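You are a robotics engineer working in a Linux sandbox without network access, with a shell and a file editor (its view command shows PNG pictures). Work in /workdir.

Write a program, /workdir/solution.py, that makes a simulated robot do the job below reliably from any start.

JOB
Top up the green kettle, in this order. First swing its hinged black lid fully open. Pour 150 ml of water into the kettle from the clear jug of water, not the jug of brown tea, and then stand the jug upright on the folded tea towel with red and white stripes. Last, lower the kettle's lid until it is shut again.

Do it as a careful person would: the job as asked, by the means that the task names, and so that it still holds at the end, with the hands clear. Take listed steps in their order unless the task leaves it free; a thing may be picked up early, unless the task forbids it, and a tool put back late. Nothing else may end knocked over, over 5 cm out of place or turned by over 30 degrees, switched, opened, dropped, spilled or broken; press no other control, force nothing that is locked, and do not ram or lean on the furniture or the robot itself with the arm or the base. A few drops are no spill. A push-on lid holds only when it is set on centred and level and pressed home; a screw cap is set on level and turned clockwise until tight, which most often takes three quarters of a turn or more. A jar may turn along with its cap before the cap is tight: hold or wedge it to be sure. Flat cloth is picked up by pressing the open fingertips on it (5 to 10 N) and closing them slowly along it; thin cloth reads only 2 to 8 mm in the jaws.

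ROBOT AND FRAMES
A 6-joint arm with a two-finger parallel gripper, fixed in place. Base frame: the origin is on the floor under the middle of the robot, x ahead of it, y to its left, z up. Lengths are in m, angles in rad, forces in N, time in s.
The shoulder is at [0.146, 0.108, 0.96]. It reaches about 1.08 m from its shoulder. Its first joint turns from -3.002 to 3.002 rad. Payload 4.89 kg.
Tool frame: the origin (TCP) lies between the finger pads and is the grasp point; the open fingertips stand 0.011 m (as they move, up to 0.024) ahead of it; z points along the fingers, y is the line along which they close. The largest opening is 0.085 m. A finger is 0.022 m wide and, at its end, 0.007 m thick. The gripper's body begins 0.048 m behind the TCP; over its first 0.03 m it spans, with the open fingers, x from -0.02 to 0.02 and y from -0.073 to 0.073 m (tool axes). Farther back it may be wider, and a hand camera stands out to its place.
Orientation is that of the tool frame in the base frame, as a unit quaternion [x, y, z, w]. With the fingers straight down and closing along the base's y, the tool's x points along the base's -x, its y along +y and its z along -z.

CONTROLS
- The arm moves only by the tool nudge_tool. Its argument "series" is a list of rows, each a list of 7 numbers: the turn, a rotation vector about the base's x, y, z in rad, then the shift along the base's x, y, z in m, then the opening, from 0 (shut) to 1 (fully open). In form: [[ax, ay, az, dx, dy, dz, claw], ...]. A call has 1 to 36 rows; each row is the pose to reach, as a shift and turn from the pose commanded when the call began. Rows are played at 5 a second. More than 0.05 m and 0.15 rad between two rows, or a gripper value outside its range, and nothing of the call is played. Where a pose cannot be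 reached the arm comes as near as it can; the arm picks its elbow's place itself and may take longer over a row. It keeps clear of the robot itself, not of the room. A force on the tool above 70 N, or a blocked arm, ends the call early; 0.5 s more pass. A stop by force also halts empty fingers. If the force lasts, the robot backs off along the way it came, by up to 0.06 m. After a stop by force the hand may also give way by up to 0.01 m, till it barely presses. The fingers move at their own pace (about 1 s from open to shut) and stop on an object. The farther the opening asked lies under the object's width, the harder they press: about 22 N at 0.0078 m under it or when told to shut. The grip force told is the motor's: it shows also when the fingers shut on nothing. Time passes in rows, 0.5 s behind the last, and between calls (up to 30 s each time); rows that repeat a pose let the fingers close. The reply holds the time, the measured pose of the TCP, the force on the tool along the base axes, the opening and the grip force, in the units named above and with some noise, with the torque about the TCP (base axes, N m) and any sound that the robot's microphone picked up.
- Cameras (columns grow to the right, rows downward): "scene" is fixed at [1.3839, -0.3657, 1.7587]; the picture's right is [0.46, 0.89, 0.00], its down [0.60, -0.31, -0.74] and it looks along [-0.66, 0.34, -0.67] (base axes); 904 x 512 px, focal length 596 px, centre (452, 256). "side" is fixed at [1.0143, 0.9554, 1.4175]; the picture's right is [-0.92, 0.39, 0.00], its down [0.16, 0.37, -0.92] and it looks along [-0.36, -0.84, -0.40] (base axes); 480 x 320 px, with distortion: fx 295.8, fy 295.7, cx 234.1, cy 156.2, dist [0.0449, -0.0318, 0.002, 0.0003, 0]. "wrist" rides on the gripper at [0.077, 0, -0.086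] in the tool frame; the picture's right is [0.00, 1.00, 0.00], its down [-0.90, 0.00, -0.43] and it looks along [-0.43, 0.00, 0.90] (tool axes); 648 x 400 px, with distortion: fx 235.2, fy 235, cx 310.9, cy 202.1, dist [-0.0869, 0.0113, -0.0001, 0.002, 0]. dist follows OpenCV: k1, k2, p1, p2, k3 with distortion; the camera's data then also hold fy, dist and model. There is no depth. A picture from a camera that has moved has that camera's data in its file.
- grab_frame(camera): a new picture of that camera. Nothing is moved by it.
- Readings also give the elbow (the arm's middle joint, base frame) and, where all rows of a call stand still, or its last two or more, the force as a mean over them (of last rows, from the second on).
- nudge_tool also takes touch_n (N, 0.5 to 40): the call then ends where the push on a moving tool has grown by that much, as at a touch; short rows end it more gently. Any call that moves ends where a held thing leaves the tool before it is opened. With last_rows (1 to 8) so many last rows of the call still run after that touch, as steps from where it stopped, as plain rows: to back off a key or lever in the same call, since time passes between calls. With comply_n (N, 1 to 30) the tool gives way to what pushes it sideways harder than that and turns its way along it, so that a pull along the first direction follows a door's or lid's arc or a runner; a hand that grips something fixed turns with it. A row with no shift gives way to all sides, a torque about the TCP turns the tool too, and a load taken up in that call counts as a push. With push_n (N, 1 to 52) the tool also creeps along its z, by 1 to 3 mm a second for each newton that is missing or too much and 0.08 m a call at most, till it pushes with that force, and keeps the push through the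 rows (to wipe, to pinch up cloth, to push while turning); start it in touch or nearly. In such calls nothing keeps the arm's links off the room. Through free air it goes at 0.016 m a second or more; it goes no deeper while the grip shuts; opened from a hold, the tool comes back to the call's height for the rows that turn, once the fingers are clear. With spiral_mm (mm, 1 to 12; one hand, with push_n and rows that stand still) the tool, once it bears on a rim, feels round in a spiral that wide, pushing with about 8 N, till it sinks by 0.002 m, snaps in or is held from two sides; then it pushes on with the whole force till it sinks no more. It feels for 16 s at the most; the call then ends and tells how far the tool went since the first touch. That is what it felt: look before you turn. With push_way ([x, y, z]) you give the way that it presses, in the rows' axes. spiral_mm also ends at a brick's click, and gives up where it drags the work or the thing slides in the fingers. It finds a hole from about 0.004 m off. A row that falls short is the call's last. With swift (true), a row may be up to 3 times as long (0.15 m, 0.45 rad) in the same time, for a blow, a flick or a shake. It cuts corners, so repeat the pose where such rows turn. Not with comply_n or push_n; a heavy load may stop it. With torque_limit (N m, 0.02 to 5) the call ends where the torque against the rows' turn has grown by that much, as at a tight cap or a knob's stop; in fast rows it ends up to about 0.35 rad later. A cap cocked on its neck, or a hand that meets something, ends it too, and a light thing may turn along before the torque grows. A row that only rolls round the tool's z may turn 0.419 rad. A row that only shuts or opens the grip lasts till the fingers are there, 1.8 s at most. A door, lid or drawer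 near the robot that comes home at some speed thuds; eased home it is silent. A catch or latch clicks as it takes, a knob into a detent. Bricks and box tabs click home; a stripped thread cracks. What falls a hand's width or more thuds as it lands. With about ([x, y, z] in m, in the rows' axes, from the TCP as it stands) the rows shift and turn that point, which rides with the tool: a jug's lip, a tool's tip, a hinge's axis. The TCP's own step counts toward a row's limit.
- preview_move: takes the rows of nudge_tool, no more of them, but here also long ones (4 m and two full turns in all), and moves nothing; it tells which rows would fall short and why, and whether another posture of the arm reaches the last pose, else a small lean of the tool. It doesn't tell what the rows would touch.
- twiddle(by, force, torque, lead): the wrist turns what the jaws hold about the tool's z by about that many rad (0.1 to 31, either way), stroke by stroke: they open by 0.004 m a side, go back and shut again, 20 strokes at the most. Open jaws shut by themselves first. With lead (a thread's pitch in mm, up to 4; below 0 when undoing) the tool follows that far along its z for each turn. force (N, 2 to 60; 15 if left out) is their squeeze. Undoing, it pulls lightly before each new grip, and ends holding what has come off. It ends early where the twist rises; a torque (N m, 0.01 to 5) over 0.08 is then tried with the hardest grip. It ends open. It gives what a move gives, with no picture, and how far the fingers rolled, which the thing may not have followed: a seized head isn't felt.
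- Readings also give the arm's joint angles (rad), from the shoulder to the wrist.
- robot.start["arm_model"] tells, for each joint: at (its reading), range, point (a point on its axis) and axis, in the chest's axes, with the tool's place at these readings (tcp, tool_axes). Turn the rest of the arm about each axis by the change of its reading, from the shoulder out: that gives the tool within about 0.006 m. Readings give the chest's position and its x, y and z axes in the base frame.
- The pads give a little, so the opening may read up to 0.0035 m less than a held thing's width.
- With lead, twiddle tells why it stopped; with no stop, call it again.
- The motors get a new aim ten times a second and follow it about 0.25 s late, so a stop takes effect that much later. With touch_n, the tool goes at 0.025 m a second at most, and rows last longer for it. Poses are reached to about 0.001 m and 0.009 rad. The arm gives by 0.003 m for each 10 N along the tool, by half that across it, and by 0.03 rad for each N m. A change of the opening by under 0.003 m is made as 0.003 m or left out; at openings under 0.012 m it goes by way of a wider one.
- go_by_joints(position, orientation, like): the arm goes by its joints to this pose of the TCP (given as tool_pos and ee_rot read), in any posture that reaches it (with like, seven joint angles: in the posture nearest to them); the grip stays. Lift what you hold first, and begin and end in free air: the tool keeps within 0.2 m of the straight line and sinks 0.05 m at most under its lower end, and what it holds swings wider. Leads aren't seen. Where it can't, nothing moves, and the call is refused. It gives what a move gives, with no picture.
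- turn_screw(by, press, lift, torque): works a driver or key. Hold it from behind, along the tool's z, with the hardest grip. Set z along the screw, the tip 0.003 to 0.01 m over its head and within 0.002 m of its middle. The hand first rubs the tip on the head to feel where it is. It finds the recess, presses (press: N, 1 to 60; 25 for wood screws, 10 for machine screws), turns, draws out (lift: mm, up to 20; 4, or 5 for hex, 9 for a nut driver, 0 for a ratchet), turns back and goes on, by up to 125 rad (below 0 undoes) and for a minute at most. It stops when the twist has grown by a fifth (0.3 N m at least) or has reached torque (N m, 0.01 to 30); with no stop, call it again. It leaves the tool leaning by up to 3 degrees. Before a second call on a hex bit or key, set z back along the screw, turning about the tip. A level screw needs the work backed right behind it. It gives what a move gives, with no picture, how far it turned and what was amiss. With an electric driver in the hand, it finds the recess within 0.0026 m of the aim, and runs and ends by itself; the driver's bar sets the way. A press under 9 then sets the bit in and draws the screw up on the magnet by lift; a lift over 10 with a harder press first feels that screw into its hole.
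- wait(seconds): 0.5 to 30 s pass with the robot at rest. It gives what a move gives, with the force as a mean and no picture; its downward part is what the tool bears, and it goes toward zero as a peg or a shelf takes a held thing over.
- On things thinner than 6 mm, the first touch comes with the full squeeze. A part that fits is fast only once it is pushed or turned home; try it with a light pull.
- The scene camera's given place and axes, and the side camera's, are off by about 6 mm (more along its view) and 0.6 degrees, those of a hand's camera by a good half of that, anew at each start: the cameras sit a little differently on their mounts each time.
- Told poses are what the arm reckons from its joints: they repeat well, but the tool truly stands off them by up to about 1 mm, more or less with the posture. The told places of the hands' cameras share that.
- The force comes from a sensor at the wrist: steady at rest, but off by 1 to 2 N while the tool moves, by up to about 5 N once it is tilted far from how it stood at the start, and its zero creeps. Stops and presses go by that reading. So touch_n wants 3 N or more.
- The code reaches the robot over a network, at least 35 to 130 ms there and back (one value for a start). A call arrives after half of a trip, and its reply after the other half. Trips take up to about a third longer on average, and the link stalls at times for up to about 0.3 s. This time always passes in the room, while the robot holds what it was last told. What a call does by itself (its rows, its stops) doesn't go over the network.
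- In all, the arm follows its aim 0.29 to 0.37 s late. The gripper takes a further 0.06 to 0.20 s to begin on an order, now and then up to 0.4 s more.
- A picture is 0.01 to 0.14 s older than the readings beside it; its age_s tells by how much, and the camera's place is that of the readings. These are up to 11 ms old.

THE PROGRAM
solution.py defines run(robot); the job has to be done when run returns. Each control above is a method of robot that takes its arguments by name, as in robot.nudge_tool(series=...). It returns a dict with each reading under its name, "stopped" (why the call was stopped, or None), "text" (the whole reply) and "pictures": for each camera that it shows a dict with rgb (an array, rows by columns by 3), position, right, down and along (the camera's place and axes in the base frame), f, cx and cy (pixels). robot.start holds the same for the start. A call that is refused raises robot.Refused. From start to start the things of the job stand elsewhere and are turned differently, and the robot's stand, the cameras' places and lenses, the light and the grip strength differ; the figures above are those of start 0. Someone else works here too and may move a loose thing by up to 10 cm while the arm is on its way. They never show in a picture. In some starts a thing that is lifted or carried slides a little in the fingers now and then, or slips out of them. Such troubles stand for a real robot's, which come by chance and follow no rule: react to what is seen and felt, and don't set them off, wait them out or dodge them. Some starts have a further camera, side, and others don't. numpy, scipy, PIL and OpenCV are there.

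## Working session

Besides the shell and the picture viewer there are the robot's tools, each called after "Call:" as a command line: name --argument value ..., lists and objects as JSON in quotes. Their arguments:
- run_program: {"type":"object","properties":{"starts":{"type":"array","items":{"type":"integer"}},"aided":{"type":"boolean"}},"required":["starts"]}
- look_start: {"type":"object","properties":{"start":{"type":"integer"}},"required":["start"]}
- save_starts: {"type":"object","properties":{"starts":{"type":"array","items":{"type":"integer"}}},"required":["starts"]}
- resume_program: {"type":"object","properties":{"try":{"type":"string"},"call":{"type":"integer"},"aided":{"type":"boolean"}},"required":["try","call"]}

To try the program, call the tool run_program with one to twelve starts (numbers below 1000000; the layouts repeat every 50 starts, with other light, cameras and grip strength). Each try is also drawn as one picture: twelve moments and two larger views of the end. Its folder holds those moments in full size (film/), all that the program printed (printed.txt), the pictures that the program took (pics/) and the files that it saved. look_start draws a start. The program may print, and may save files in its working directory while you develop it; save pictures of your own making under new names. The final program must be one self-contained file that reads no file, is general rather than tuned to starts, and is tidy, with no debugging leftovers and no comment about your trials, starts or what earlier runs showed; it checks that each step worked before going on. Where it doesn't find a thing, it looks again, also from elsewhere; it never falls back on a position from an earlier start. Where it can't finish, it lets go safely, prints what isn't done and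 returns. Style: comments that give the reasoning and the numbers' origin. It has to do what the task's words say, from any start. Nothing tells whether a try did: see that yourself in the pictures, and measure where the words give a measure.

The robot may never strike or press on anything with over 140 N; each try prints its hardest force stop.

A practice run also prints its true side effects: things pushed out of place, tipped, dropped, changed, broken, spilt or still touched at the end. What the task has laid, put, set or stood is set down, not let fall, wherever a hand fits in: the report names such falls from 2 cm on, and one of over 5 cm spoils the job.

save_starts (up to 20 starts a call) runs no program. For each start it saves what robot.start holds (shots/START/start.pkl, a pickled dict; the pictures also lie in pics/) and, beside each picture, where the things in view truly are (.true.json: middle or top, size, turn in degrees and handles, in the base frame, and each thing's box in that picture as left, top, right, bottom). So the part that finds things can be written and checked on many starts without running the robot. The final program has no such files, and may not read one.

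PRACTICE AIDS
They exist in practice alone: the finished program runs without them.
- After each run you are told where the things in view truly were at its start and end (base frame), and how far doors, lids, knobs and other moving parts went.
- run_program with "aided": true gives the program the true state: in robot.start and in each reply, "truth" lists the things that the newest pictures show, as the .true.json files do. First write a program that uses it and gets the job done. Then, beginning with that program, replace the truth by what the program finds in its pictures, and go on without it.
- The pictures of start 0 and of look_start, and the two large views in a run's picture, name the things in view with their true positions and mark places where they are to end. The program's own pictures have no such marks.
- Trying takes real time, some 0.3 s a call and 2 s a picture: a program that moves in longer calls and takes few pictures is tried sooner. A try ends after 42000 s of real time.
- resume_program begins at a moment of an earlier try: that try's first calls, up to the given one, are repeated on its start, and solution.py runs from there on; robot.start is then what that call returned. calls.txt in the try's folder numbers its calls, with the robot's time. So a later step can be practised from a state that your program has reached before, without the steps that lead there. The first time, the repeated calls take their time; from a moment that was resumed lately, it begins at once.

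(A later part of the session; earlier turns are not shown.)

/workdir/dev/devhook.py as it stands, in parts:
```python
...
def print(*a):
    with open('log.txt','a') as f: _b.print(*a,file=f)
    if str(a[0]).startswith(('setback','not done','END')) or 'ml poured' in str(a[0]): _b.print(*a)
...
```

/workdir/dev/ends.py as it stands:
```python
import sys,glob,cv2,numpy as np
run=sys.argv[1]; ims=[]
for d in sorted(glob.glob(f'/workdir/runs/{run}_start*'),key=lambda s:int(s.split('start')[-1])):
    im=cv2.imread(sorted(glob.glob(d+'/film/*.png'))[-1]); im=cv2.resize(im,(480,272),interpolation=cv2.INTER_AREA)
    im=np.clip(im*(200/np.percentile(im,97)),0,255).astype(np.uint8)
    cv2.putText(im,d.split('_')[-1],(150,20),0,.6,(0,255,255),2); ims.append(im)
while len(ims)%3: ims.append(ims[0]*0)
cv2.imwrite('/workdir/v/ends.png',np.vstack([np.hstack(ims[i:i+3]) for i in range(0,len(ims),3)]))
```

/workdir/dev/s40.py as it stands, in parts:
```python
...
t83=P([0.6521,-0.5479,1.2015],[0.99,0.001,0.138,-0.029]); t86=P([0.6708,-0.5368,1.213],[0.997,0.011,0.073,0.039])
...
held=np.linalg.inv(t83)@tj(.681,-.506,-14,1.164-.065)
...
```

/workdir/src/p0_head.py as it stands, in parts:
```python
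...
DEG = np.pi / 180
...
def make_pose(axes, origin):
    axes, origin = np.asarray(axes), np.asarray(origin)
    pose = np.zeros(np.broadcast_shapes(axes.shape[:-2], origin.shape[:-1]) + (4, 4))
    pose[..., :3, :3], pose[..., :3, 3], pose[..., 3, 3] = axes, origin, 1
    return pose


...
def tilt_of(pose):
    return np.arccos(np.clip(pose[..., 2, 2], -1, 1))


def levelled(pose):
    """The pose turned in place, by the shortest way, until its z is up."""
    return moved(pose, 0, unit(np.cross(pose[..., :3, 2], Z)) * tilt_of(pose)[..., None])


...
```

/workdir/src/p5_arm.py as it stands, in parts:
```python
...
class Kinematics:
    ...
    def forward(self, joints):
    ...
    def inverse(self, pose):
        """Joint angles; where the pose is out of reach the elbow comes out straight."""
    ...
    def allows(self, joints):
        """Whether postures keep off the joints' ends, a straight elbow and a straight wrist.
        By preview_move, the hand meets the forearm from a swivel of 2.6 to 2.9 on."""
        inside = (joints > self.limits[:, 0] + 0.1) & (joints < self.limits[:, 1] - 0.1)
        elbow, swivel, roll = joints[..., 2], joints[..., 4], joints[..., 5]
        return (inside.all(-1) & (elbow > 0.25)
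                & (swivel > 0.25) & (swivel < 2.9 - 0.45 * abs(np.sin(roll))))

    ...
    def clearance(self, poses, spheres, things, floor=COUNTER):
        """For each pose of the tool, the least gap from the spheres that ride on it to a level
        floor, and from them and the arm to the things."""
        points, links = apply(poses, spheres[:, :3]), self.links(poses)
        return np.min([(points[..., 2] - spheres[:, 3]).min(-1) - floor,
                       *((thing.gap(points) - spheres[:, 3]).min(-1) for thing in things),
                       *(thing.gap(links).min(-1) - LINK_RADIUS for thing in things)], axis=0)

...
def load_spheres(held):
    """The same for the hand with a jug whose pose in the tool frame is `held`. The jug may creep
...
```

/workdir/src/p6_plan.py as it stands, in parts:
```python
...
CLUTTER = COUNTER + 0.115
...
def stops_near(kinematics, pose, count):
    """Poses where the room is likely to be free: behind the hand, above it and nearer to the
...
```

```bash
cd /workdir && cat src/p5_arm* && cat dev/s40.py && cat dev/s40b.py && cat dev/ed.py
```

```text
# ---------------------------------------------------------------------------------------------
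# The arm: its kinematics, the room that it needs, and its moves
# ---------------------------------------------------------------------------------------------

WIDE = 0.085        # the jaws' largest opening
ASTRIDE = 0.036     # the opening with which the jaws go over the jug's wall
TIP = 0.024         # how far nearly shut fingertips stand ahead of the TCP
FINGER = 0.007      # a fingertip's thickness
LINK_RADIUS = 0.045


class Kinematics:
    """Closed-form kinematics for the posture that the arm starts in: elbow up, wrist outward."""

    def __init__(self, model):
        joints = [i for i, (low, high) in enumerate(model['range']) if high > low]
        self.limits = np.array(model['range'])[joints]
        points, axes = np.array(model['point'])[joints], np.array(model['axis'])[joints]
        self.upper, self.fore = length(np.cross(np.diff(points[1:4], axis=0), axes[1]))
        self.offset = (points[4] - points[0]) @ axes[1]
        self.wrist = abs((points[5] - points[3]) @ axes[4])
        self.hand = abs((model['tcp'] - points[4]) @ axes[5])
        self.base = points[0] + model['chest']

    def forward(self, joints):
        pan, lift, elbow, bend, swivel, roll = np.moveaxis(joints, -1, 0)[..., None]
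        out, side = heading(pan[..., 0]), heading(pan[..., 0] + np.pi / 2)
        link = np.cos(lift + elbow - bend) * out - np.sin(lift + elbow - bend) * Z
        z = np.cos(swivel) * side + np.sin(swivel) * np.cross(side, link)
        x = -np.cos(roll) * link - np.sin(roll) * np.cross(z, link)
        tcp = (self.base + self.offset * side + self.wrist * link + self.hand * z
               + self.upper * (np.sin(lift) * out + np.cos(lift) * Z)
               + self.fore * (np.sin(lift + elbow) * out + np.cos(lift + elbow) * Z))
        return make_pose(np.stack([x, np.cross(z, x), z], -1), tcp)

    def inverse(self, pose):
        """Joint angles; where the pose is out of reach the elbow comes out straight."""
        x, z = pose[..., :3, 0], pose[..., :3, 2]
        centre = place(pose) - self.hand * z - self.base
        pan = azimuth(centre) - np.arcsin(np.minimum(self.offset / length(centre[..., :2]), 1))
        out, side = heading(pan), heading(pan + np.pi / 2)
        link = unit(np.cross(z, side))
        end = centre - self.wrist * link
        u, v = (end * out).sum(-1), end[..., 2]
        cosine = (u * u + v * v - self.upper ** 2 - self.fore ** 2) / (2 * self.upper * self.fore)
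        elbow = np.arccos(np.clip(cosine, -1, 1))
        lift = np.arctan2(u, v) - np.arctan2(self.fore * np.sin(elbow),
                                             self.upper + self.fore * np.cos(elbow))
        bend = lift + elbow + np.arctan2(link[..., 2], (link * out).sum(-1))
        swivel = np.arccos(np.clip((z * side).sum(-1), -1, 1))
        roll = np.arctan2(-(x * np.cross(z, link)).sum(-1), -(x * link).sum(-1))
        return np.stack([pan, lift, elbow, bend, swivel, roll], -1)

    def allows(self, joints):
        """Whether postures keep off the joints' ends, a straight elbow and a straight wrist.
        By preview_move, the hand meets the forearm from a swivel of 2.6 to 2.9 on."""
        inside = (joints > self.limits[:, 0] + 0.1) & (joints < self.limits[:, 1] - 0.1)
        elbow, swivel, roll = joints[..., 2], joints[..., 4], joints[..., 5]
        return (inside.all(-1) & (elbow > 0.25)
                & (swivel > 0.25) & (swivel < 2.9 - 0.45 * abs(np.sin(roll))))

    def follows(self, poses):
        """Whether the tool can pass through these closely spaced poses in one sweep."""
        joints = self.inverse(poses)
        return (self.allows(joints).all(-1)
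                & (abs(np.diff(joints, axis=-2)) < 0.6).all((-1, -2)))

    def inward(self, pose):
        return -heading(azimuth(place(pose) - self.base))

    def strain(self, poses):
        """A cost that grows from 0 to 1 as the elbow comes near straight on this path."""
        return np.clip(1 - self.inverse(poses)[..., 2].min(-1), 0, 1) ** 2

    def links(self, poses):
        """Centres of spheres of LINK_RADIUS that cover the forearm and the wrist's housings."""
        pan, lift, elbow, bend = np.moveaxis(self.inverse(poses), -1, 0)[:4, ..., None, None]
        out, side = heading(pan[..., 0]), heading(pan[..., 0] + np.pi / 2)
        fore, aside, down = np.array([(0.6, 0, 0), (0.75, 0, 0), (0.88, 0, 0), (1, -0.1, 0),
                                      (1, 0.45, 0), (1, 1, -0.25), (1, 1, 0.35)]).T[..., None]
        return (self.base + aside * self.offset * side
                + self.upper * (np.sin(lift) * out + np.cos(lift) * Z)
                + fore * self.fore * (np.sin(lift + elbow) * out + np.cos(lift + elbow) * Z)
                + down * self.wrist * (np.cos(lift + elbow - bend) * out
                                       - np.sin(lift + elbow - bend) * Z))

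    def clearance(self, poses, spheres, things, floor=COUNTER):
        """For each pose of the tool, the least gap from the spheres that ride on it to a level
        floor, and from them and the arm to the things."""
        points, links = apply(poses, spheres[:, :3]), self.links(poses)
        return np.min([(points[..., 2] - spheres[:, 3]).min(-1) - floor,
                       *((thing.gap(points) - spheres[:, 3]).min(-1) for thing in things),
                       *(thing.gap(links).min(-1) - LINK_RADIUS for thing in things)], axis=0)

    def keeps_clear(self, poses, spheres, things, margins, floor=COUNTER):
        """Whether all gaps keep their margins. Most paths fail, so a few poses are tried first."""
        margins = np.broadcast_to(margins, len(poses))
        return all((self.clearance(poses[::step], spheres, things, floor) >= margins[::step]).all()
                   for step in (5, 1))


def hand_spheres(opening):
    """Spheres (x, y, z, radius) in the tool frame that cover the hand, its camera and the wrist."""
    half, tip = opening / 2, np.interp(opening, [0.02, 0.05, WIDE], [TIP, 0.021, 0.011])
    spheres = [(0, 0, -0.095, 0.042), (0, 0, -0.14, 0.045), (0, 0, -0.19, 0.05),
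               (0, 0, -0.25, 0.065), (0.083, 0, -0.098, 0.023), (0.055, 0, -0.105, 0.015),
               (0, 0, -0.068, 0.022)]
    for side, edge in itertools.product((1, -1), repeat=2):
        spheres += [(0.0075 * edge, side * (half + 0.0035), tip - back, 0.0037)
                    for back in (0.0035, 0.012, 0.021, 0.03)]
        spheres += [(0.006 * edge, side * (half + 0.008), tip - 0.042, 0.009),
                    (0.007 * edge, side * (half + 0.014), tip - 0.056, 0.013),
                    (0.006 * edge, side * (0.6 * half + 0.028), -0.048, 0.015),
                    (0.004 * edge, side * (0.2 * half + 0.048), -0.068, 0.018)]
    return np.array(spheres)


def load_spheres(held):
    """The same for the hand with a jug whose pose in the tool frame is `held`. The jug may creep
    round its axis in the jaws, so room is kept on both sides of its handle."""
    wall = [ring(Jug.radius(h), h, 20) for h in np.linspace(0, Jug.HEIGHT, 11)]
    handles = apply(turn(Z, [-8 * DEG, 8 * DEG]), Jug.HANDLE[::2])
    points = np.concatenate([*wall, ring(0.025, 0, 10), *handles])
    radii = np.where(length(points[:, :2]) > Jug.RIM_RADIUS + 0.001, 0.005, 0.001)
    return np.concatenate([np.column_stack([apply(held, points), radii]), hand_spheres(0.006)])


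class Arm:
    """The robot's controls, in absolute poses."""

    def __init__(self, robot):
        self.robot, self.reading = robot, robot.start
        self.kinematics = Kinematics({**robot.start['arm_model'],
                                      'chest': robot.start['chest position']})
        self.home = self.measured()
        self.pose = self.home                       # as last commanded; rows count from it
        self.opening = min(self.reading['grip_width'], WIDE)
        self.mount = np.zeros(6)
        self.heard = ''                             # sounds, until somebody clears them
        self.camera = np.linalg.inv(self.pose) @ View(robot.start['pictures']['wrist']).told
        self.fixed_cameras = [name for name in robot.start['pictures'] if name != 'wrist']

    def measured(self):
        return make_pose(Rotation.from_quat(self.reading['ee_rot']).as_matrix(),
                         self.reading['tool_pos'])

    def joints(self):
        return self.kinematics.inverse(self.pose)

    def width(self):
        return self.reading['grip_width']

    def play(self, poses, **options):
        """Send one row for each pose. Returns whether the tool got to the last one."""
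        for first in range(0, len(poses), 36):
            part = np.asarray(poses[first:first + 36])
            rows = np.column_stack([turn_between(self.pose, part), place(part) - place(self.pose),
                                    np.full(len(part), self.opening / WIDE)])
            self.reading = self.robot.nudge_tool(series=rows.tolist(), **options)
            self.heard += self.reading.get('heard') or ''
            actual = self.measured()
            miss = length(place(part[-1] - actual)) + 0.15 * length(turn_between(actual, part[-1]))
            if self.reading['stopped'] or 'out of reach' in self.reading['text'] or miss > 0.02:
                # The commanded pose now lies where the tool got to. The tool's measured turn is
                # up to 0.009 rad off the commanded one, so it is taken only if the rows turned.
                turned = length(rows[:, :3]).max() > 0.01
                self.pose = actual if turned else make_pose(self.pose[:3, :3], place(actual))
                return False
            self.pose = part[-1]
        return True

    def glide(self, path, speed=0.23, spin=0.7, **options):
        """Follow a path of poses, easing in and out. Returns whether it got to the end."""
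        path = np.concatenate([[self.pose], path])
        shifts, turns = np.diff(place(path), axis=0), turn_between(path[:-1], path[1:])
        times = np.cumsum(np.maximum(length(shifts) / speed, length(turns) / spin) + 1e-9)
        count = int(np.ceil(times[-1] / 0.2)) + 3       # rows are played at 5 a second
        pace = np.minimum(np.minimum(np.arange(count) + 1, np.arange(count)[::-1]), 3)
        at = np.interp(np.cumsum(pace) / pace.sum() * times[-1], np.r_[0, times], range(len(path)))
        index = np.minimum(at.astype(int), len(shifts) - 1)
        share = (at - index)[:, None]
        return self.play(moved(path[index], share * shifts[index], share * turns[index]), **options)

    def go(self, path, **options):
        if not self.glide(path, **options):
            raise Setback(f"a move was cut short ({self.reading['stopped'] or 'out of reach'})")

    def grip(self, opening):
        if abs(opening - self.opening) > 0.001:
            self.opening = opening
            self.play([self.pose])

    def look(self, exact=True):
        """A wrist picture. It is older than its pose, so for an exact one the arm rests first."""
        if exact:
            self.reading = self.robot.wait(seconds=0.5)
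        picture = self.robot.grab_frame(camera='wrist')['pictures']['wrist']
        return View(picture, self.width(), self.mount)

    def look_fixed(self):
        return [View(self.robot.grab_frame(camera=name)['pictures'][name])
                for name in self.fixed_cameras]


import os; os.environ['OMP_NUM_THREADS']='1'
import glob,pickle,json,types,time
exec(''.join(open(f).read() for f in sorted(glob.glob('/workdir/src/p*.py'))))
np.set_printoptions(precision=3,suppress=True,linewidth=200)
d=pickle.load(open('/workdir/shots/3/start.pkl','rb')); arm=Arm(types.SimpleNamespace(start=d)); K=arm.kinematics
P=lambda p,q: make_pose(Rotation.from_quat(q).as_matrix(),p)
def tj(x,y,a,z): return shift(np.array([x,y,z])-.0207*heading(a*DEG))@turn(Z,a*DEG)
t83=P([0.6521,-0.5479,1.2015],[0.99,0.001,0.138,-0.029]); t86=P([0.6708,-0.5368,1.213],[0.997,0.011,0.073,0.039])
k=Kettle(standing(.825,-.352,177*DEG),94.5*DEG); j0=tj(.783,.058,-156,.87)
held=np.linalg.inv(t83)@tj(.681,-.506,-14,1.164-.065)
if __name__=='__main__':
    print(K.inverse(t83),K.inverse(t86),bite_of(held))
    def V(f,o):
        p=json.load(open(f[:-3]+'json')); p['rgb']=cv2.imread(f)[...,::-1]; return View(p,o)
    h=None
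    for n in (91,95,99):
        v=V(f'/workdir/runs/035_start40/pics/{n:03d}_wrist.png',.006); tool=v.told@np.linalg.inv(arm.camera)
        if h is None: h=h0=np.linalg.inv(tool)@j0; q0=K.inverse(tool)
        j,sh=fit_in_hand(Jug(tool@h),v,place(tool@shift(TIP/2*Z))); h=np.linalg.inv(tool)@j.pose
        if n==91:
            w=volume(water_level(j,v)); plan=plan_pour(K,k,h,w,148,q0)[0]; print(w,plan.bearing/DEG,plan.start,plan.short,plan.haste)
        print(n,sh,bite_of(h),turn_between(h0,h)/DEG,K.inverse(replace(plan,held=h).approach(k))[:,2],K.inverse(replace(plan,held=h).poses(k,pour_tilts(w,peak_tilt(w,148))))[:12:2,2])
    yaw,nearer=choices(degrees(0,15,-15,30,-30),[0,.01,.02]); spots=moved(j0@turn(Z,yaw),nearer[:,None]*K.inward(j0))
    st=plan_stand(K,spots,5*abs(yaw)+100*nearer,held,[k]); goal=st.lift[-1]@np.linalg.inv(held); sp=load_spheres(held)
    for t in (t83,t86):
        for sc in (0,40):
            t0=time.time(); r=route(K,t,goal,sp,[k],held,sc); print(sc,None if r is None else len(r),time.time()-t0)
    print(K.clearance(np.array([t86,goal]),sp,[k]),K.allows(K.inverse(stops_near(K,t86,0))))
from s40 import *
D='/workdir/runs/035_start40/pics/'
def V(n,o,m=np.zeros(6)):
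    f=D+f'{n:03d}_wrist.png'; p=json.load(open(f[:-3]+'json')); p['rgb']=cv2.imread(f)[...,::-1]; return View(p,o,m)
pre=[V(n,o) for n,o in zip((75,79,85,89),(.085,.085,.036,.036))]
J0=fit(Jug(j0),pre,[.001,.001,.0005,0,0,.02,0],(12,8,4,3),mount_play=np.repeat([.005,.006],3)); m=pre[0].mount
h=None; ims=[]
for n in (91,95,99):
    v=V(n,.006,m); tool=v.told@np.linalg.inv(arm.camera)
    if h is None: h=h0=np.linalg.inv(tool)@J0.pose
    prev=Jug(tool@h); f0=fit(prev,[v],[.003]*3+[.03]*3+[0],(7,4,3),('rim','flank','foot','inner rim'))
    j,sh=fit_in_hand(prev,v,place(tool@shift(TIP/2*Z))); h=np.linalg.inv(tool)@j.pose
    print(n,'prev',support(prev,[v],('rim','flank','foot')),'prevfit',support(f0,[v],('rim','flank','foot'))[0],'chosen',sh,bite_of(h),turn_between(h0,h)/DEG,'middle',apply(j.pose,[[.0207,0,.065]]))
    im=cv2.resize(np.clip(v.rgb[...,::-1]*230,0,255).astype(np.uint8),None,fx=2,fy=2); raw=im.copy()
    for t,c in ((prev,(0,255,0)),(j,(0,0,255))):
        for p in Match(t,v,1,('rim','flank','foot','handle')).pixels: cv2.circle(im,(int(2*p[0]+1),int(2*p[1]+1)),2,c,-1)
    ims.append(np.vstack([raw[80:720,120:720],im[80:720,120:720]]))
cv2.imwrite('/workdir/v/a.png',np.hstack(ims))
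def sub(f,a,b,n=1):
    f='/workdir/'+f; s=open(f).read(); assert s.count(a)>=1,(f,a); open(f,'w').write(s.replace(a,b,n))
def cut(f,a,b,new=''):
    f='/workdir/'+f; s=open(f).read(); i=s.index(a); j=s.index(b,i) if b else len(s); open(f,'w').write(s[:i]+new+s[j:])
```

```bash
cd /workdir && cat src/p0_head.py src/p2_water.py && cat dev/mc.py && cat dev/mcs.sh
```

```text
"""Top up the green kettle: open its lid, pour in 150 ml, stand the jug on the towel, shut the lid.

The kettle and the jug are located by fitting their outlines to the camera pictures. The jug is
wider than the jaws and swivels in a pinch on its round handle, so it is held by its wall, at the
rim, and poured over the opposite side. The wrist's force reading wanders by as much as 150 ml
weigh, so the amount is measured from the water line in the jug.

Poses are 4 x 4 matrices in the base frame; lengths are in m, angles in rad and volumes in ml.
"""
import functools
import itertools
from dataclasses import dataclass, replace

import cv2
import numpy as np
from scipy.ndimage import maximum_filter
from scipy.optimize import brentq
from scipy.sparse.csgraph import dijkstra
from scipy.spatial.transform import Rotation

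DEG = np.pi / 180
AMOUNT = 150.0
COUNTER = 0.87      # height of the worktop; the fits may correct it by a few mm
X, Y, Z = np.eye(3)


class Setback(Exception):
    """A step did not work out. Its caller looks again and retries, or gives up."""


# ---------------------------------------------------------------------------------------------
# Geometry. Everything here also works on stacks of vectors and poses.
# ---------------------------------------------------------------------------------------------

def length(v):
    return np.linalg.norm(v, axis=-1)


def unit(v):
    return v / np.maximum(length(v), 1e-12)[..., None]


def vector(x, y, z):
    return np.stack(np.broadcast_arrays(x, y, z), -1).astype(float)


def heading(angle):
    return vector(np.cos(angle), np.sin(angle), 0)


def azimuth(v):
    return np.arctan2(v[..., 1], v[..., 0])


def wrap(angle):
    return (angle + np.pi) % (2 * np.pi) - np.pi


def make_pose(axes, origin):
    axes, origin = np.asarray(axes), np.asarray(origin)
    pose = np.zeros(np.broadcast_shapes(axes.shape[:-2], origin.shape[:-1]) + (4, 4))
    pose[..., :3, :3], pose[..., :3, 3], pose[..., 3, 3] = axes, origin, 1
    return pose


def shift(v):
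    return make_pose(np.eye(3), v)


def turn(axis, angle=1.0):
    rotvec = np.asarray(angle, float)[..., None] * axis
    axes = Rotation.from_rotvec(rotvec.reshape(-1, 3)).as_matrix()
    return make_pose(axes.reshape(rotvec.shape + (3,)), np.zeros(3))


def place(pose):
    return pose[..., :3, 3]


def moved(pose, by, rotvec=np.zeros(3)):
    """The pose shifted along, and turned in place about, the base's axes."""
    return make_pose((turn(rotvec) @ pose)[..., :3, :3], place(pose) + by)


def turn_between(a, b):
    return Rotation.from_matrix(b[..., :3, :3] @ np.swapaxes(a[..., :3, :3], -1, -2)).as_rotvec()


def apply(pose, points):
    """Points (n x 3) given in a frame, or in each of a stack of frames, as base-frame points."""
    return np.asarray(points) @ np.swapaxes(pose[..., :3, :3], -1, -2) + place(pose)[..., None, :]


def local(pose, points):
    return (points - place(pose)) @ pose[:3, :3]


def tilt_of(pose):
    return np.arccos(np.clip(pose[..., 2, 2], -1, 1))


def levelled(pose):
    """The pose turned in place, by the shortest way, until its z is up."""
    return moved(pose, 0, unit(np.cross(pose[..., :3, 2], Z)) * tilt_of(pose)[..., None])


def ring(radius, height, count):
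    return radius * heading(np.arange(count) * 2 * np.pi / count) + height * Z


def along(corners, count):
    """Evenly spaced points on a polyline."""
    corners = np.asarray(corners, float)
    run = np.r_[0, np.cumsum(length(np.diff(corners, axis=0)))]
    return np.stack([np.interp(np.linspace(0, run[-1], count), run, c) for c in corners.T], -1)


def cylinder_gap(points, radius, bottom, top):
    """Signed distance of points from an upright solid of revolution."""
    out = length(points[..., :2]) - radius
    over = np.maximum(points[..., 2] - top, bottom - points[..., 2])
    return np.where((out > 0) & (over > 0), np.hypot(out, over), np.maximum(out, over))


def box_gap(points, low, high):
    over = np.maximum(points - high, low - points)
    return length(np.maximum(over, 0)) + np.minimum(over.max(-1), 0)


# ---------------------------------------------------------------------------------------------
# The water in the jug
# ---------------------------------------------------------------------------------------------

POISE = 14 * DEG    # a pour begins and ends this far short of the tilt at which water runs out
FLOW = 0.01         # see outflow


def volume(level, tilt=0.0):
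    """What the tilted jug holds below a surface that crosses its axis at this height."""
    heights, layer = np.linspace(Jug.FLOOR, Jug.HEIGHT, 250, endpoint=False, retstep=True)
    radii = Jug.radius(heights + layer / 2) - Jug.WALL
    chord = np.clip((level - heights - layer / 2) / (radii * max(np.tan(tilt), 0.02)), -1, 1)
    return 1e6 * layer * (radii ** 2 * (np.arccos(-chord) + chord * np.sqrt(1 - chord ** 2))).sum()


def capacity(tilt):
    return volume(Jug.HEIGHT - (Jug.RIM_RADIUS - Jug.WALL) * np.tan(tilt), tilt)


def brim_tilt(water):
    """The tilt at which this much water stands at the lip."""
    return brentq(lambda tilt: capacity(tilt) - np.clip(water, 5, 750), 0, 89.5 * DEG)


def pour_tilts(water, peak):
    """The tilts of a pour, one for each row of 0.2 s. It is brisk, since a trickle clings to the
    jug's wall and runs down beside the kettle."""
    brim = brim_tilt(water)
    lead = brim - POISE * np.array([1, 0.86, 0.68, 0.46, 0.21])
    rise = brim + (peak - brim) * np.array([0.07, 0.38, 0.68, 0.9])
    fall = brim + (peak - brim) * np.array([0.65, 0.25])
    return np.r_[lead, rise, np.full(7, peak), fall, lead[::-1]]


def outflow(water, tilts):
    """What runs out. As over a round weir, the flow goes with the square of what stands above
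    the lip. The factor, and what the lip holds back at each tilt, are calibrated against the
    water line, to about 5 ml a pour."""
    left, step = water, 0.025
    times = np.arange(len(tilts)) * 0.2
    retained = np.interp(tilts / DEG, [45, 70], [35, 0]) + [capacity(tilt) for tilt in tilts]
    for holds in np.interp(np.arange(0, times[-1], step), times, retained):
        left -= step * FLOW * max(left - holds, 0) ** 2
    return water - left


def peak_tilt(water, amount):
    brim = brim_tilt(water)
    peaks = np.linspace(brim, min(brim + 25 * DEG, 88 * DEG), 26)
    return np.interp(amount, [outflow(water, pour_tilts(water, p)) for p in peaks], peaks)


import os; os.environ['OMP_NUM_THREADS']=os.environ['OPENBLAS_NUM_THREADS']='1'
from pl2 import *
d=pickle.load(open('/workdir/shots/3/start.pkl','rb'))
class Ref(Exception): pass
def rand(seed):
    if seed>=10000: a,k,j,t=layout(seed-10000); return k,replace(j,state=level(400)),t
    r=np.random.default_rng(seed)
    while 1:
        k=np.array([r.uniform(.63,.89),r.uniform(-.4,-.02)]); j=np.array([r.uniform(.64,.89),r.uniform(-.12,.24)]); t=np.array([r.uniform(.7,.9),r.uniform(.2,.56)])
        if j[1]-k[1]>.1 and length(j-k)>.155 and length(t-j)>.19 and t[1]>j[1] and length(t-[.06,0])<.93 and length(k-[.06,0])<.86:
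            if seed>=1000:
                v=r.uniform(.04,.1)*heading(r.uniform(0,6.28))[:2]; k,j,t=[(k+v,j,t),(k,j+v,t),(k,j,t+v)][seed%3]
                if length(j-k)<.145 or length(t-j)<.15: continue
            K=Kettle(standing(*k,r.uniform(-np.pi,np.pi))); J=Jug(standing(*j,r.uniform(-np.pi,np.pi)),level(r.uniform(315,470)))
            if K.solid_gap(local(K.pose,apply(J.pose,Jug.HANDLE))).min()>.025 and J.gap(apply(K.pose,Kettle.HANDLE)).min()>.03: return K,J,np.r_[t,.887]
def sim(seed,verbose=False):
    W=types.SimpleNamespace(); W.k,W.j,W.t=rand(seed); log=[]; desc=f'k {place(W.k.pose)[:2]} {azimuth(W.k.pose[:3,0])/DEG:.0f} j {place(W.j.pose)[:2]} {azimuth(W.j.pose[:3,0])/DEG:.0f} {volume(W.j.state):.0f} t {W.t[:2]}'
    rng=np.random.default_rng(seed); W.rows=0; W.g=np.ones(3); W.laden=0
    class A(Arm):
        def play(s,poses,**o):
            s.pose=np.asarray(poses)[-1]; s.reading={**s.reading,'stopped':'touch' if o.get('touch_n')==4 else None}; W.rows+=len(poses)
            if job.held is not None: W.laden+=len(poses)*.2+.5
            if o.get('touch_n')==4:
                p=s.pose@job.held; z=W.t[2] if length((place(p)-W.t)[:2])<.06 else COUNTER; s.pose=moved(s.pose,(z-p[2,3])*Z); W.j=replace(W.j,pose=levelled(s.pose@job.held),state=level(job.water))
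            if not s.kinematics.allows(s.kinematics.inverse(np.asarray(poses))).all() and o.get('touch_n')!=4: log.append('LIMIT:'+sys._getframe(2).f_code.co_name+'/'+sys._getframe(3).f_code.co_name)
            K=s.kinematics; q=K.inverse(np.asarray(poses)); pan,lift,elbow,bend=q.T[:4,:,None]; out,side=heading(pan[:,0]),heading(pan[:,0]+np.pi/2)
            el=K.base+K.upper*(np.sin(lift)*out+np.cos(lift)*Z); en=el+K.fore*(np.sin(lift+elbow)*out+np.cos(lift+elbow)*Z); link=np.cos(lift+elbow-bend)*out-np.sin(lift+elbow-bend)*Z
            pts=np.stack([el+(en-el)*f+.02*side for f in (.4,.55,.7,.85,1)]+[en+f*side for f in (-.03,.06,K.offset)]+[en+K.offset*side+f*link for f in (-.03,.05,K.wrist)],1)
            g=np.array([(pts[...,2]-CLUTTER).min(),(job.kettle or W.k).gap(pts).min(),W.j.gap(pts).min() if job.held is None else 1])-.045; W.g=np.minimum(W.g,g)
            s.heard='click'; return True
        def measured(s): return getattr(s,'pose',None) if hasattr(s,'pose') else Arm.measured(s)
        def width(s): return .006
        def look_fixed(s): return []
    class J(Job):
        def look(s):
            if s.held is not None:
                s.held=s.held@shift([0,0,.1])@turn(rng.normal(size=3)*.4*DEG)@shift([0,0,-.1-rng.uniform(0,.002)]); s.firm=True; s.water_seen=s.water
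            return types.SimpleNamespace(told=s.arm.pose@s.arm.camera,mask=lambda p:0)
        def locate(s,v): s.kettle,s.jug,s.towel=W.k,W.j,W.t; return True
        def measure(s,th,h,ds,play):
            v=s.views_of(place(th.pose)+h*Z,ds,2 if s.calibrated else 3); s.calibrated=True; return (W.k if isinstance(th,Kettle) else W.j),v
        def watch_kettle(s): s.look()
        def confirm(s,th): s.look()
        def make_stroke(s,st): Job.make_stroke(s,st); W.k=s.kettle; log.append(('h' if st.opening else 'p')+f'{st.angles[-1]/DEG:.0f}')
        def tip(s,p,a): log.append(f'pour({p.bearing[0]/DEG:.0f},{p.beyond[0]*1e3:.0f},{p.beside[0]*1e3:.0f},{p.gap[0]*1e3:.0f})'); Job.tip(s,p,a)
    S.Arm=A; S.water_level=lambda j,v,e=None:j.state; S.find_towel=lambda v:W.t; S.print=lambda m:m.startswith(('setb','not')) and log.append('['+m+']')
    job=J(types.SimpleNamespace(start=d,Refused=Ref)); S.Job=lambda r:job; t=time.time()
    try: S.run(None)
    except Exception as e:
        import traceback; log.append('CRASH '+traceback.format_exc()[-400:])
    print(seed,desc,' '.join(log),f'arm {W.g[0]*1e3:.0f} {W.g[1]*1e3:.0f} {W.g[2]*1e3:.0f} laden {W.laden:.0f} cpu {time.time()-t:.0f}',flush=True)
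if __name__=='__main__':
    for s in (range(*map(int,sys.argv[1].split(':'))) if ':' in sys.argv[1] else map(int,sys.argv[1:])): sim(s)
cat "$@" | wc -l; cat "$@" | awk '{for(i=1;i<=NF;i++) if($i=="arm" && $(i+4)=="laden" && ($(i+1)<-50||$(i+2)<10||$(i+3)<20||$(i+5)>40||$(i+7)>20)) print}' | grep -vE "\[(setb|not)|CRASH"| cut -c1-250; echo; cat "$@" | grep -E "\[(setb|not)|CRASH" | sed -E 's/(\[setback[^]]*\] )\1+/\1x /' | cut -c1-260
```

```bash
cd /workdir && cat runs/035_start40/printed.txt; sed -n 78,100p runs/035_start40/calls.txt | cut -c1-400; cd dev && python s40.py; cd ..; python dev/ends.py 035
```

```text
done: opening the kettle's lid
setback: a move was cut short (out of reach)
setback: no clear way was found for the arm
setback: no clear way was found for the arm
setback: no clear way was found for the arm
setback: no clear way was found for the arm
setback: no clear way was found for the arm
setback: no clear way was found for the arm
not done: pouring 150 ml, standing the jug on the towel, shutting the lid, getting the hand clear
78 116.6 s nudge_tool
79 121.2 s nudge_tool
80 121.2 s grab_frame
81 121.4 s grab_frame
82 121.5 s grab_frame
83 126.5 s nudge_tool
84 126.6 s grab_frame
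85 128.1 s nudge_tool
86 129.1 s nudge_tool
[-0.993  0.794  0.34   1.239  1.307  2.16 ] [-0.907  0.948  0.     1.099  1.502  2.217] 0.050545506637092785
381.64944172299516 [95.] [0.    0.2   0.165] [0.    0.025 0.06 ] 1.6
91 0.7801785559939366 0.040570754234881115 [ 1.911 -0.119  0.558] [0.466 0.48  0.506 0.541 0.583 0.63  0.68  0.723 0.707 0.688 0.667 0.643] [0.643 0.772 0.92  1.032 1.103 1.114]
95 0.7859334373641265 0.04534299724957622 [ 0.113  3.033 -0.117] [0.274 0.296 0.335 0.385 0.442 0.502 0.564 0.616 0.598 0.576 0.551 0.522] [0.522 0.676 0.844 0.969 1.049 1.062]
99 0.5638414605090634 0.04095950343451932 [ 0.005 10.788 -0.658] [0.    0.    0.    0.    0.    0.    0.141 0.301 0.269 0.226 0.165 0.024] [0.024 0.439 0.68  0.839 0.937 0.953]
0 114 0.04754137992858887
40 115 0.13362979888916016
0 None 0.024779796600341797
40 None 0.09379005432128906
[0.07  0.134] [False False False  True False  True  True False  True]
```

View /workdir/v/ends.png

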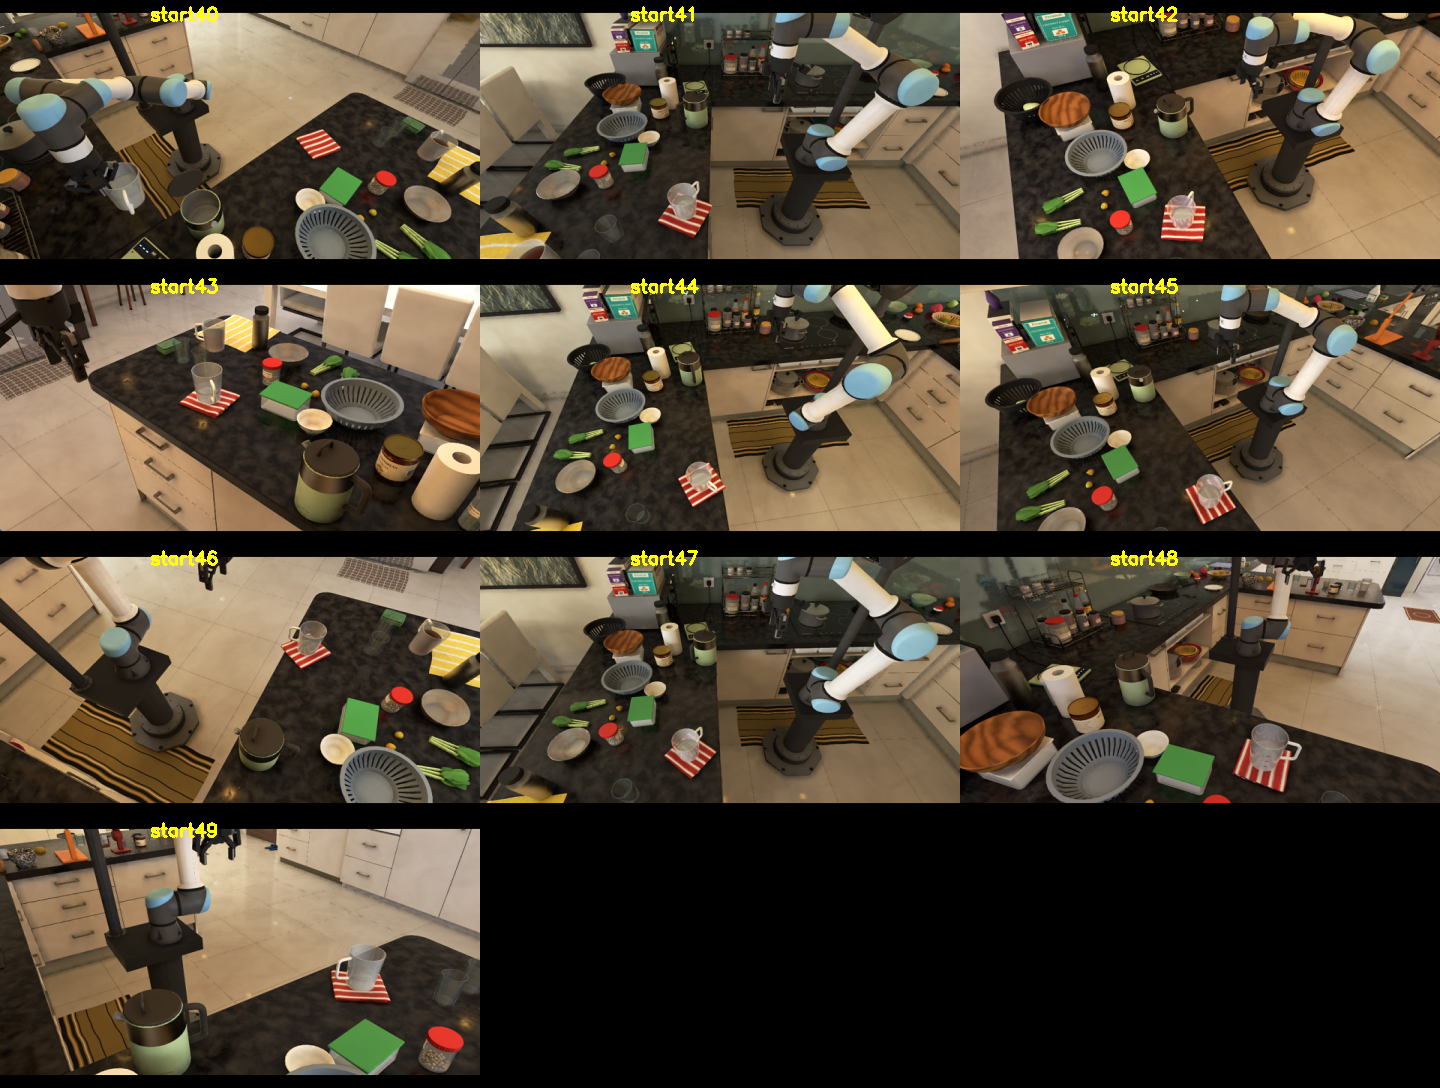

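```bash
cd /workdir && ls runs/035_start40 runs/035_start40/film; cat dev/ends.py; cat dev/audit.py; cat dev/audit_more.py; ls dev; sed -n 1,200p src/p4_find.py
```

```text
runs/035_start40:
calls.txt
film
film.png
pics
printed.txt
solution.py

runs/035_start40/film:
00_0s.png
01_8s.png
02_25s.png
03_34s.png
04_40s.png
05_54s.png
06_65s.png
07_72s.png
08_80s.png
09_106s.png
10_121s.png
11_129s.png
import sys,glob,cv2,numpy as np
run=sys.argv[1]; ims=[]
for d in sorted(glob.glob(f'/workdir/runs/{run}_start*'),key=lambda s:int(s.split('start')[-1])):
    im=cv2.imread(sorted(glob.glob(d+'/film/*.png'))[-1]); im=cv2.resize(im,(480,272),interpolation=cv2.INTER_AREA)
    im=np.clip(im*(200/np.percentile(im,97)),0,255).astype(np.uint8)
    cv2.putText(im,d.split('_')[-1],(150,20),0,.6,(0,255,255),2); ims.append(im)
while len(ims)%3: ims.append(ims[0]*0)
cv2.imwrite('/workdir/v/ends.png',np.vstack([np.hstack(ims[i:i+3]) for i in range(0,len(ims),3)]))
import sys,glob,json,pickle; sys.path.insert(0,'/workdir')
from solution import *
T={20:(.775,.078,-34,.837,.367,132),21:(.717,.001,147,.72,.414,-140),22:(.787,.038,-122,.865,.373,141),23:(.712,.045,-149,.691,.271,-114),24:(.717,-.04,2,.806,.142,173),25:(.781,-.052,-133,.785,.506,178),26:(.73,.011,104,.79,.369,142),27:(.805,.073,-138,.798,.542,-173),28:(.794,-.034,-122,.856,.276,-84),29:(.723,.075,-150,.746,.531,-80),
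130:(.897,.224,1,.801,.464,-43),231:(.723,.138,-145,.745,.344,-156),1332:(.849,-.047,-174,.844,.13,-157),4433:(.742,-.057,4,.697,.243,119),15534:(.768,.057,-65,.748,.443,-82),26635:(.803,-.008,-175,.776,.52,157),137736:(.763,-.085,58,.672,.29,120),248837:(.733,-.052,-116,.741,.426,129),559938:(.761,.114,-47,.798,.338,117),770039:(.659,-.045,91,.728,.42,-148)}
exec(open('/workdir/dev/audit_more.py').read()) if glob.glob('/workdir/dev/audit_more.py') else 0
s0=pickle.load(open('/workdir/shots/3/start.pkl','rb'))
CAM=np.linalg.inv(make_pose(Rotation.from_quat(s0['ee_rot']).as_matrix(),s0['tool_pos']))@View(s0['pictures']['wrist']).told
def tj(x,y,a,z): return Jug(shift(np.array([x,y,z])-.0207*heading(a*DEG))@turn(Z,a*DEG))
def V(f,o,m=np.zeros(6)):
    p=json.load(open(f[:-3]+'json')); p['rgb']=cv2.imread(f)[...,::-1]; return View(p,o,m)
for run in sys.argv[1:]:
  for d in sorted(glob.glob(f'/workdir/runs/{run}_start*'),key=lambda s:int(s.split('start')[-1])):
    n=int(d.split('start')[-1]); calls=[l.split()[-1] for l in open(d+'/calls.txt')]
    pics=[f for f in sorted(glob.glob(d+'/pics/*.png')) if '/000_' not in f]
    g=[i for i,c in enumerate(calls) if c=='grab_frame']; assert len(g)==len(pics)
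    W=[(f,calls[i-1]!='wait') for f,i in zip(pics,g) if 'wrist' in f]
    ih=[i for i,(f,h) in enumerate(W) if h]
    pre=[V(W[i][0],o) for i,o in zip(range(ih[0]-4,ih[0]),(.085,.085,.036,.036))]
    j0=fit(tj(*T[n][:3],.87),pre,[.001,.001,.0005,0,0,.02,0],(12,8,4,3),mount_play=np.repeat([.005,.006],3)); m=pre[0].mount
    post=[V(W[i][0],.085,m) for i in (ih[-1]+1,ih[-1]+2)]
    j1=fit(tj(*T[n][3:],.887),post,[.003,.003,.003,.01,.01,.02,0],(8,4,3))
    a=[volume(l) for v in pre[:2] if (l:=water_level(j0,v))]; b=[volume(l) for v in post if (l:=water_level(j1,v))]
    held=None; bs=[]
    for i in ih:
        v=V(W[i][0],.005,m); tool=v.told@np.linalg.inv(CAM)
        if held is None: held=h0=np.linalg.inv(tool)@j0.pose
        j,sh=fit_in_hand(Jug(tool@held),v,place(tool@shift(TIP/2*Z))); held=np.linalg.inv(tool)@j.pose; bs.append(f'{bite_of(held)*1e3:.0f}/{length(turn_between(h0,held))/DEG:.0f}°')
    pr=[l.strip() for l in open(d+'/printed.txt') if 'ml poured' in l]
    print(n,np.round(a),np.round(b),'standing diff %.0f'%(min(a)-min(b) if b else np.nan),pr,'bite mm/turn',*bs)
a.txt
audit.py
ba.pkl
ba.py
base.py
c1.py
c2.py
devhook.py
e1.py
e2.py
e3.py
e4.py
e5.py
e6.py
e7.py
ed.py
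ends.py
f1.py
f2.py
f3.py
faults.py
faults2.py
faults3.py
faults4.py
h1.py
h2.py
j2.pkl
ld.py
m1.py
mc.py
mc0.txt
mc1.txt
mc2.py
mc3.py
mcs.sh
pl1.py
pl2.py
pl3.py
pl4.py
pl5.py
s1.py
s2.py
s40.py
s40b.py
t1.py
t2.py
t3.py
t4.py
t5.py
trace.py
tv.py
u1.py
u2.py
w1.py
w2.py
w3.py
wk.py
wl.pkl
x_catch.py
x_weigh.py
# ---------------------------------------------------------------------------------------------
# Finding the things anywhere on the worktop
# ---------------------------------------------------------------------------------------------

ROUND_PARTS = ('mouth', 'band', 'foot', 'flank', 'rim')
TURNING_PARTS = ('handle', 'spout', 'loop', 'lid', 'mouth')
SLIDING = (0.012, 0.012, 0, 0, 0, 0, 0)     # the play of a fit that only centres a thing
TOWEL_SIDE, TOWEL_THICKNESS = 0.16, 0.017
REACH = 1.15        # nothing farther from the base's origin could be taken from above


def worktop(cell, height=0.0):
    """A grid over the part of the worktop that the arm can reach, and a little more."""
    x, y = np.meshgrid(np.arange(0.4, 1.15, cell), np.arange(-0.75, 0.85, cell), indexing='ij')
    return vector(x, y, COUNTER + height)


def ramp(values, zero, one):
    return np.clip((values - zero) / (one - zero), 0, 1).astype(np.float32)


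def patch(radii, angles, heights):
    """Points around an upright axis, in a frame whose x points toward the camera."""
    r, a, h = (v.ravel() for v in np.meshgrid(radii, np.array(angles) * DEG, heights))
    return r[:, None] * heading(a) + h[:, None] * Z


def kettle_colours(view):
    """Where the picture has the kettle's sage green (about 0.4; leaves and the food box have over
    1), the points that should have it, and those that should not."""
    green = view.hue(GREEN)
    return (ramp(green, 0.15, 0.28) * ramp(green, 0.9, 0.65) * ramp(view.rgb[..., 1], 0.12, 0.22),
            patch([0.066], range(-60, 61, 24), [0.02, 0.055, 0.09, 0.12]),
            np.concatenate([patch([0.08], [-85, 85], [0.03, 0.07, 0.11]),
                            patch([0.08], range(-60, 61, 30), [0]),
                            patch([0.066], range(-60, 61, 20), [0.152])]))


def jug_colours(view):
    """The same for the jug of water, which is pale grey. Tea reddens its wall by about 0.1."""
    pale = (ramp(view.rgb.mean(2), 0.25, 0.5) * ramp(abs(view.hue(GREEN)), 0.25, 0.12)
            * ramp(view.hue(WARM), 0.2, 0.05) * ramp(view.hue(RED), 0.08, 0.03))
    return (pale, np.concatenate([patch([0.037], range(-90, 91, 45), [0.012, 0.05, 0.09]),
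                                  ring(0.04, Jug.HEIGHT, 8)]),
            np.concatenate([patch([0.06], [-90, 90], [0.03, 0.06, 0.09]),
                            patch([0.055], range(-75, 76, 30), [0]),
                            patch([0.064], range(90, 271, 30), [Jug.HEIGHT])]))


def likely_spots(views, colours, count):
    spots = worktop(0.008)
    total, weight = 0, 0.5
    for view in views:
        image, *patches = colours(view)
        frames = shift(spots) @ turn(Z, azimuth(place(view.camera()) - spots))
        means, seen = [], 1 if view.on_wrist else 0.5       # the arm may hide a fixed camera's view
        for points in patches:
            pixels = view.project(apply(frames, points))
            free = sample(view.free, pixels)
            means.append((sample(image, pixels) * free).sum(-1) / (free.sum(-1) + 1e-3))
            seen = seen * free.mean(-1)
        total, weight = total + seen * (means[0] - means[1]), weight + seen
    score = total / weight * (length(spots[..., :2]) < REACH)
    peaks = (score == maximum_filter(score, 7)) & (score > max(0.2, 0.6 * score.max()))
    return spots[peaks][np.argsort(-score[peaks])[:count]]


def oriented(thing, views, trust=0):
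    """The thing centred in the views, with the turn and the lid angle that they bear out best.
    It is centred in each view by itself, since the cameras disagree by up to 2 cm. Its present
    turn has a head start of `trust` outline points."""
    copies = [fit(thing, [view], SLIDING, (12, 7, 3), ROUND_PARTS) for view in views]

    def score(yaw, state):
        total = trust * (abs(wrap(yaw - azimuth(thing.pose[:3, 0]))) < 7 * DEG)
        for copy, view in zip(copies, views):
            guess = type(thing)(shift(place(copy.pose)) @ turn(Z, yaw), state)
            match = Match(guess, view, 3, TURNING_PARTS)
            # Chance alone gives about 0.35 on the mottled worktop. The mouth's bright rim counts
            # double, or a shut lid's outline, which runs beside it, would explain it as well.
            weights = np.where(match.names == 'mouth', 2, 1) * (1 if view.on_wrist else 0.5)
            total += (match.hits(1.5) - 0.35) @ weights
        return total

    def best_yaw(state):
        return max(np.arange(0, 360, 3) * DEG, key=lambda yaw: score(yaw, state))

    yaw, state = best_yaw(thing.state), thing.state
    if isinstance(thing, Kettle):
        state = max(np.linspace(0, Kettle.OPEN, 49), key=lambda angle: score(yaw, angle))
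        if abs(state - thing.state) > 5 * DEG:
            yaw = best_yaw(state)
    weights = [(1 if v.on_wrist else 0.1) * np.prod(support(c, [v], ROUND_PARTS)) ** 2 + 1e-9
               for c, v in zip(copies, views)]
    spot = np.average([place(c.pose) for c in copies], 0, weights)
    return type(thing)(shift(spot) @ turn(Z, yaw), state)


def likeness(kind, spot, views):
    """How well the pictures bear out that a thing of this kind stands at about this spot."""
    found = []
    for view in views:
        thing = fit(kind(shift(spot)), [view], SLIDING, parts=ROUND_PARTS)
        share, count = support(thing, [view], ROUND_PARTS)
        found.append((share, min(count, 60) * (1 if view.on_wrist else 0.3)))
    shares, weights = np.array(found).T
    return shares @ weights / (weights.sum() + 2)


def find(kind, views, state=0.0, least=0.55):
    """The kettle or the jug of water, to about 1 cm, or None."""
    spots = likely_spots(views, kettle_colours if kind is Kettle else jug_colours, 5)
    scores = [likeness(kind, spot, views) for spot in spots]
    if max(scores, default=0) < least:
        return None
    return oriented(kind(shift(spots[np.argmax(scores)]), state), views)


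def find_towel(views):
    """The middle of the top of the towel with red stripes, or None."""
    cell = 0.004
    spots = worktop(cell, TOWEL_THICKNESS / 2)
    votes, weight = 0, 1e-3
    for view in views:
        pixels = view.project(spots)
        # Brown and orange things are as much redder than green, but have far less blue.
        red = ramp(view.hue((1, -2, 1), 0.5), 0.25, 0.45) * ramp(view.rgb[..., 0], 0.2, 0.3)
        seen = (sample(view.free, pixels) > 0.99) * (1 if view.on_wrist else 0.15)
        # Closing over 3.6 cm fills in the white stripes.
        cloth = cv2.morphologyEx(sample(red * view.free, pixels), cv2.MORPH_CLOSE,
                                 cv2.getStructuringElement(cv2.MORPH_ELLIPSE, (9, 9)))
        votes, weight = votes + seen * (2 * cloth - 1), weight + seen
    votes = (votes / np.maximum(weight, 0.3)).astype(np.float32)
    grid = cell * vector(*np.meshgrid(np.arange(-31, 32), np.arange(-31, 32), indexing='ij'), 0)
    squares = [ramp(abs(local(turn(Z, yaw * DEG), grid)).max(-1) - TOWEL_SIDE / 2, cell, -cell)
               for yaw in range(0, 90, 4)]
    score = np.max([cv2.filter2D(votes, -1, square / square.sum()) for square in squares], 0)
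    if score.max() < 0.3:
        return None
    return spots[score > score.max() - 0.01].mean(0) + TOWEL_THICKNESS / 2 * Z

cat: dev/audit_more.py: No such file or directory
```

```bash
cd /workdir/dev && cat > s40c.py <<'E'
from s40 import *
sp=load_spheres(held)
print('jug tilt at t86',tilt_of(t86@held)/DEG,'t83',tilt_of(t83@held)/DEG)
stops=stops_near(K,t86,0); q0=K.inverse(t86)
for s in stops[K.allows(K.inverse(stops))]:
    q=K.inverse(s); count=3+int(abs(q-q0)@[40,40,30,15,15,8])
    poses=K.forward(np.linspace(q0,q,count)); aw=make_pose(held[:3,:3],-K.hand*Z)
    poses=levelled(poses@aw)@np.linalg.inv(aw)
    print(count,q,K.inverse(poses)[::4,2],K.allows(K.inverse(poses)).argmax(),K.clearance(poses,sp,[k],CLUTTER).min())
E
python s40c.py
```

```text
jug tilt at t86 10.867726212338802 t83 0.0
32 [-0.923  0.635  0.475  1.259  1.5    2.202] [0.    0.    0.052 0.145 0.216 0.283 0.348 0.411] 19 0.018838450015801728
38 [-0.942  0.513  0.502  1.164  1.497  2.183] [0.    0.    0.    0.112 0.18  0.241 0.299 0.356 0.412 0.468] 21 0.018847525957200635
67 [-0.953  0.311  1.022  1.48   1.496  2.173] [0.    0.    0.055 0.147 0.219 0.286 0.352 0.416 0.48  0.543 0.606 0.668 0.731 0.793 0.856 0.918 0.98 ] 18 0.01890699778277774
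79 [-1.009  0.063  1.106  1.312  1.487  2.117] [0.    0.    0.    0.122 0.191 0.254 0.314 0.373 0.432 0.49  0.548 0.605 0.663 0.72  0.777 0.834 0.891 0.948 1.005 1.062] 20 0.01890699778277774
```

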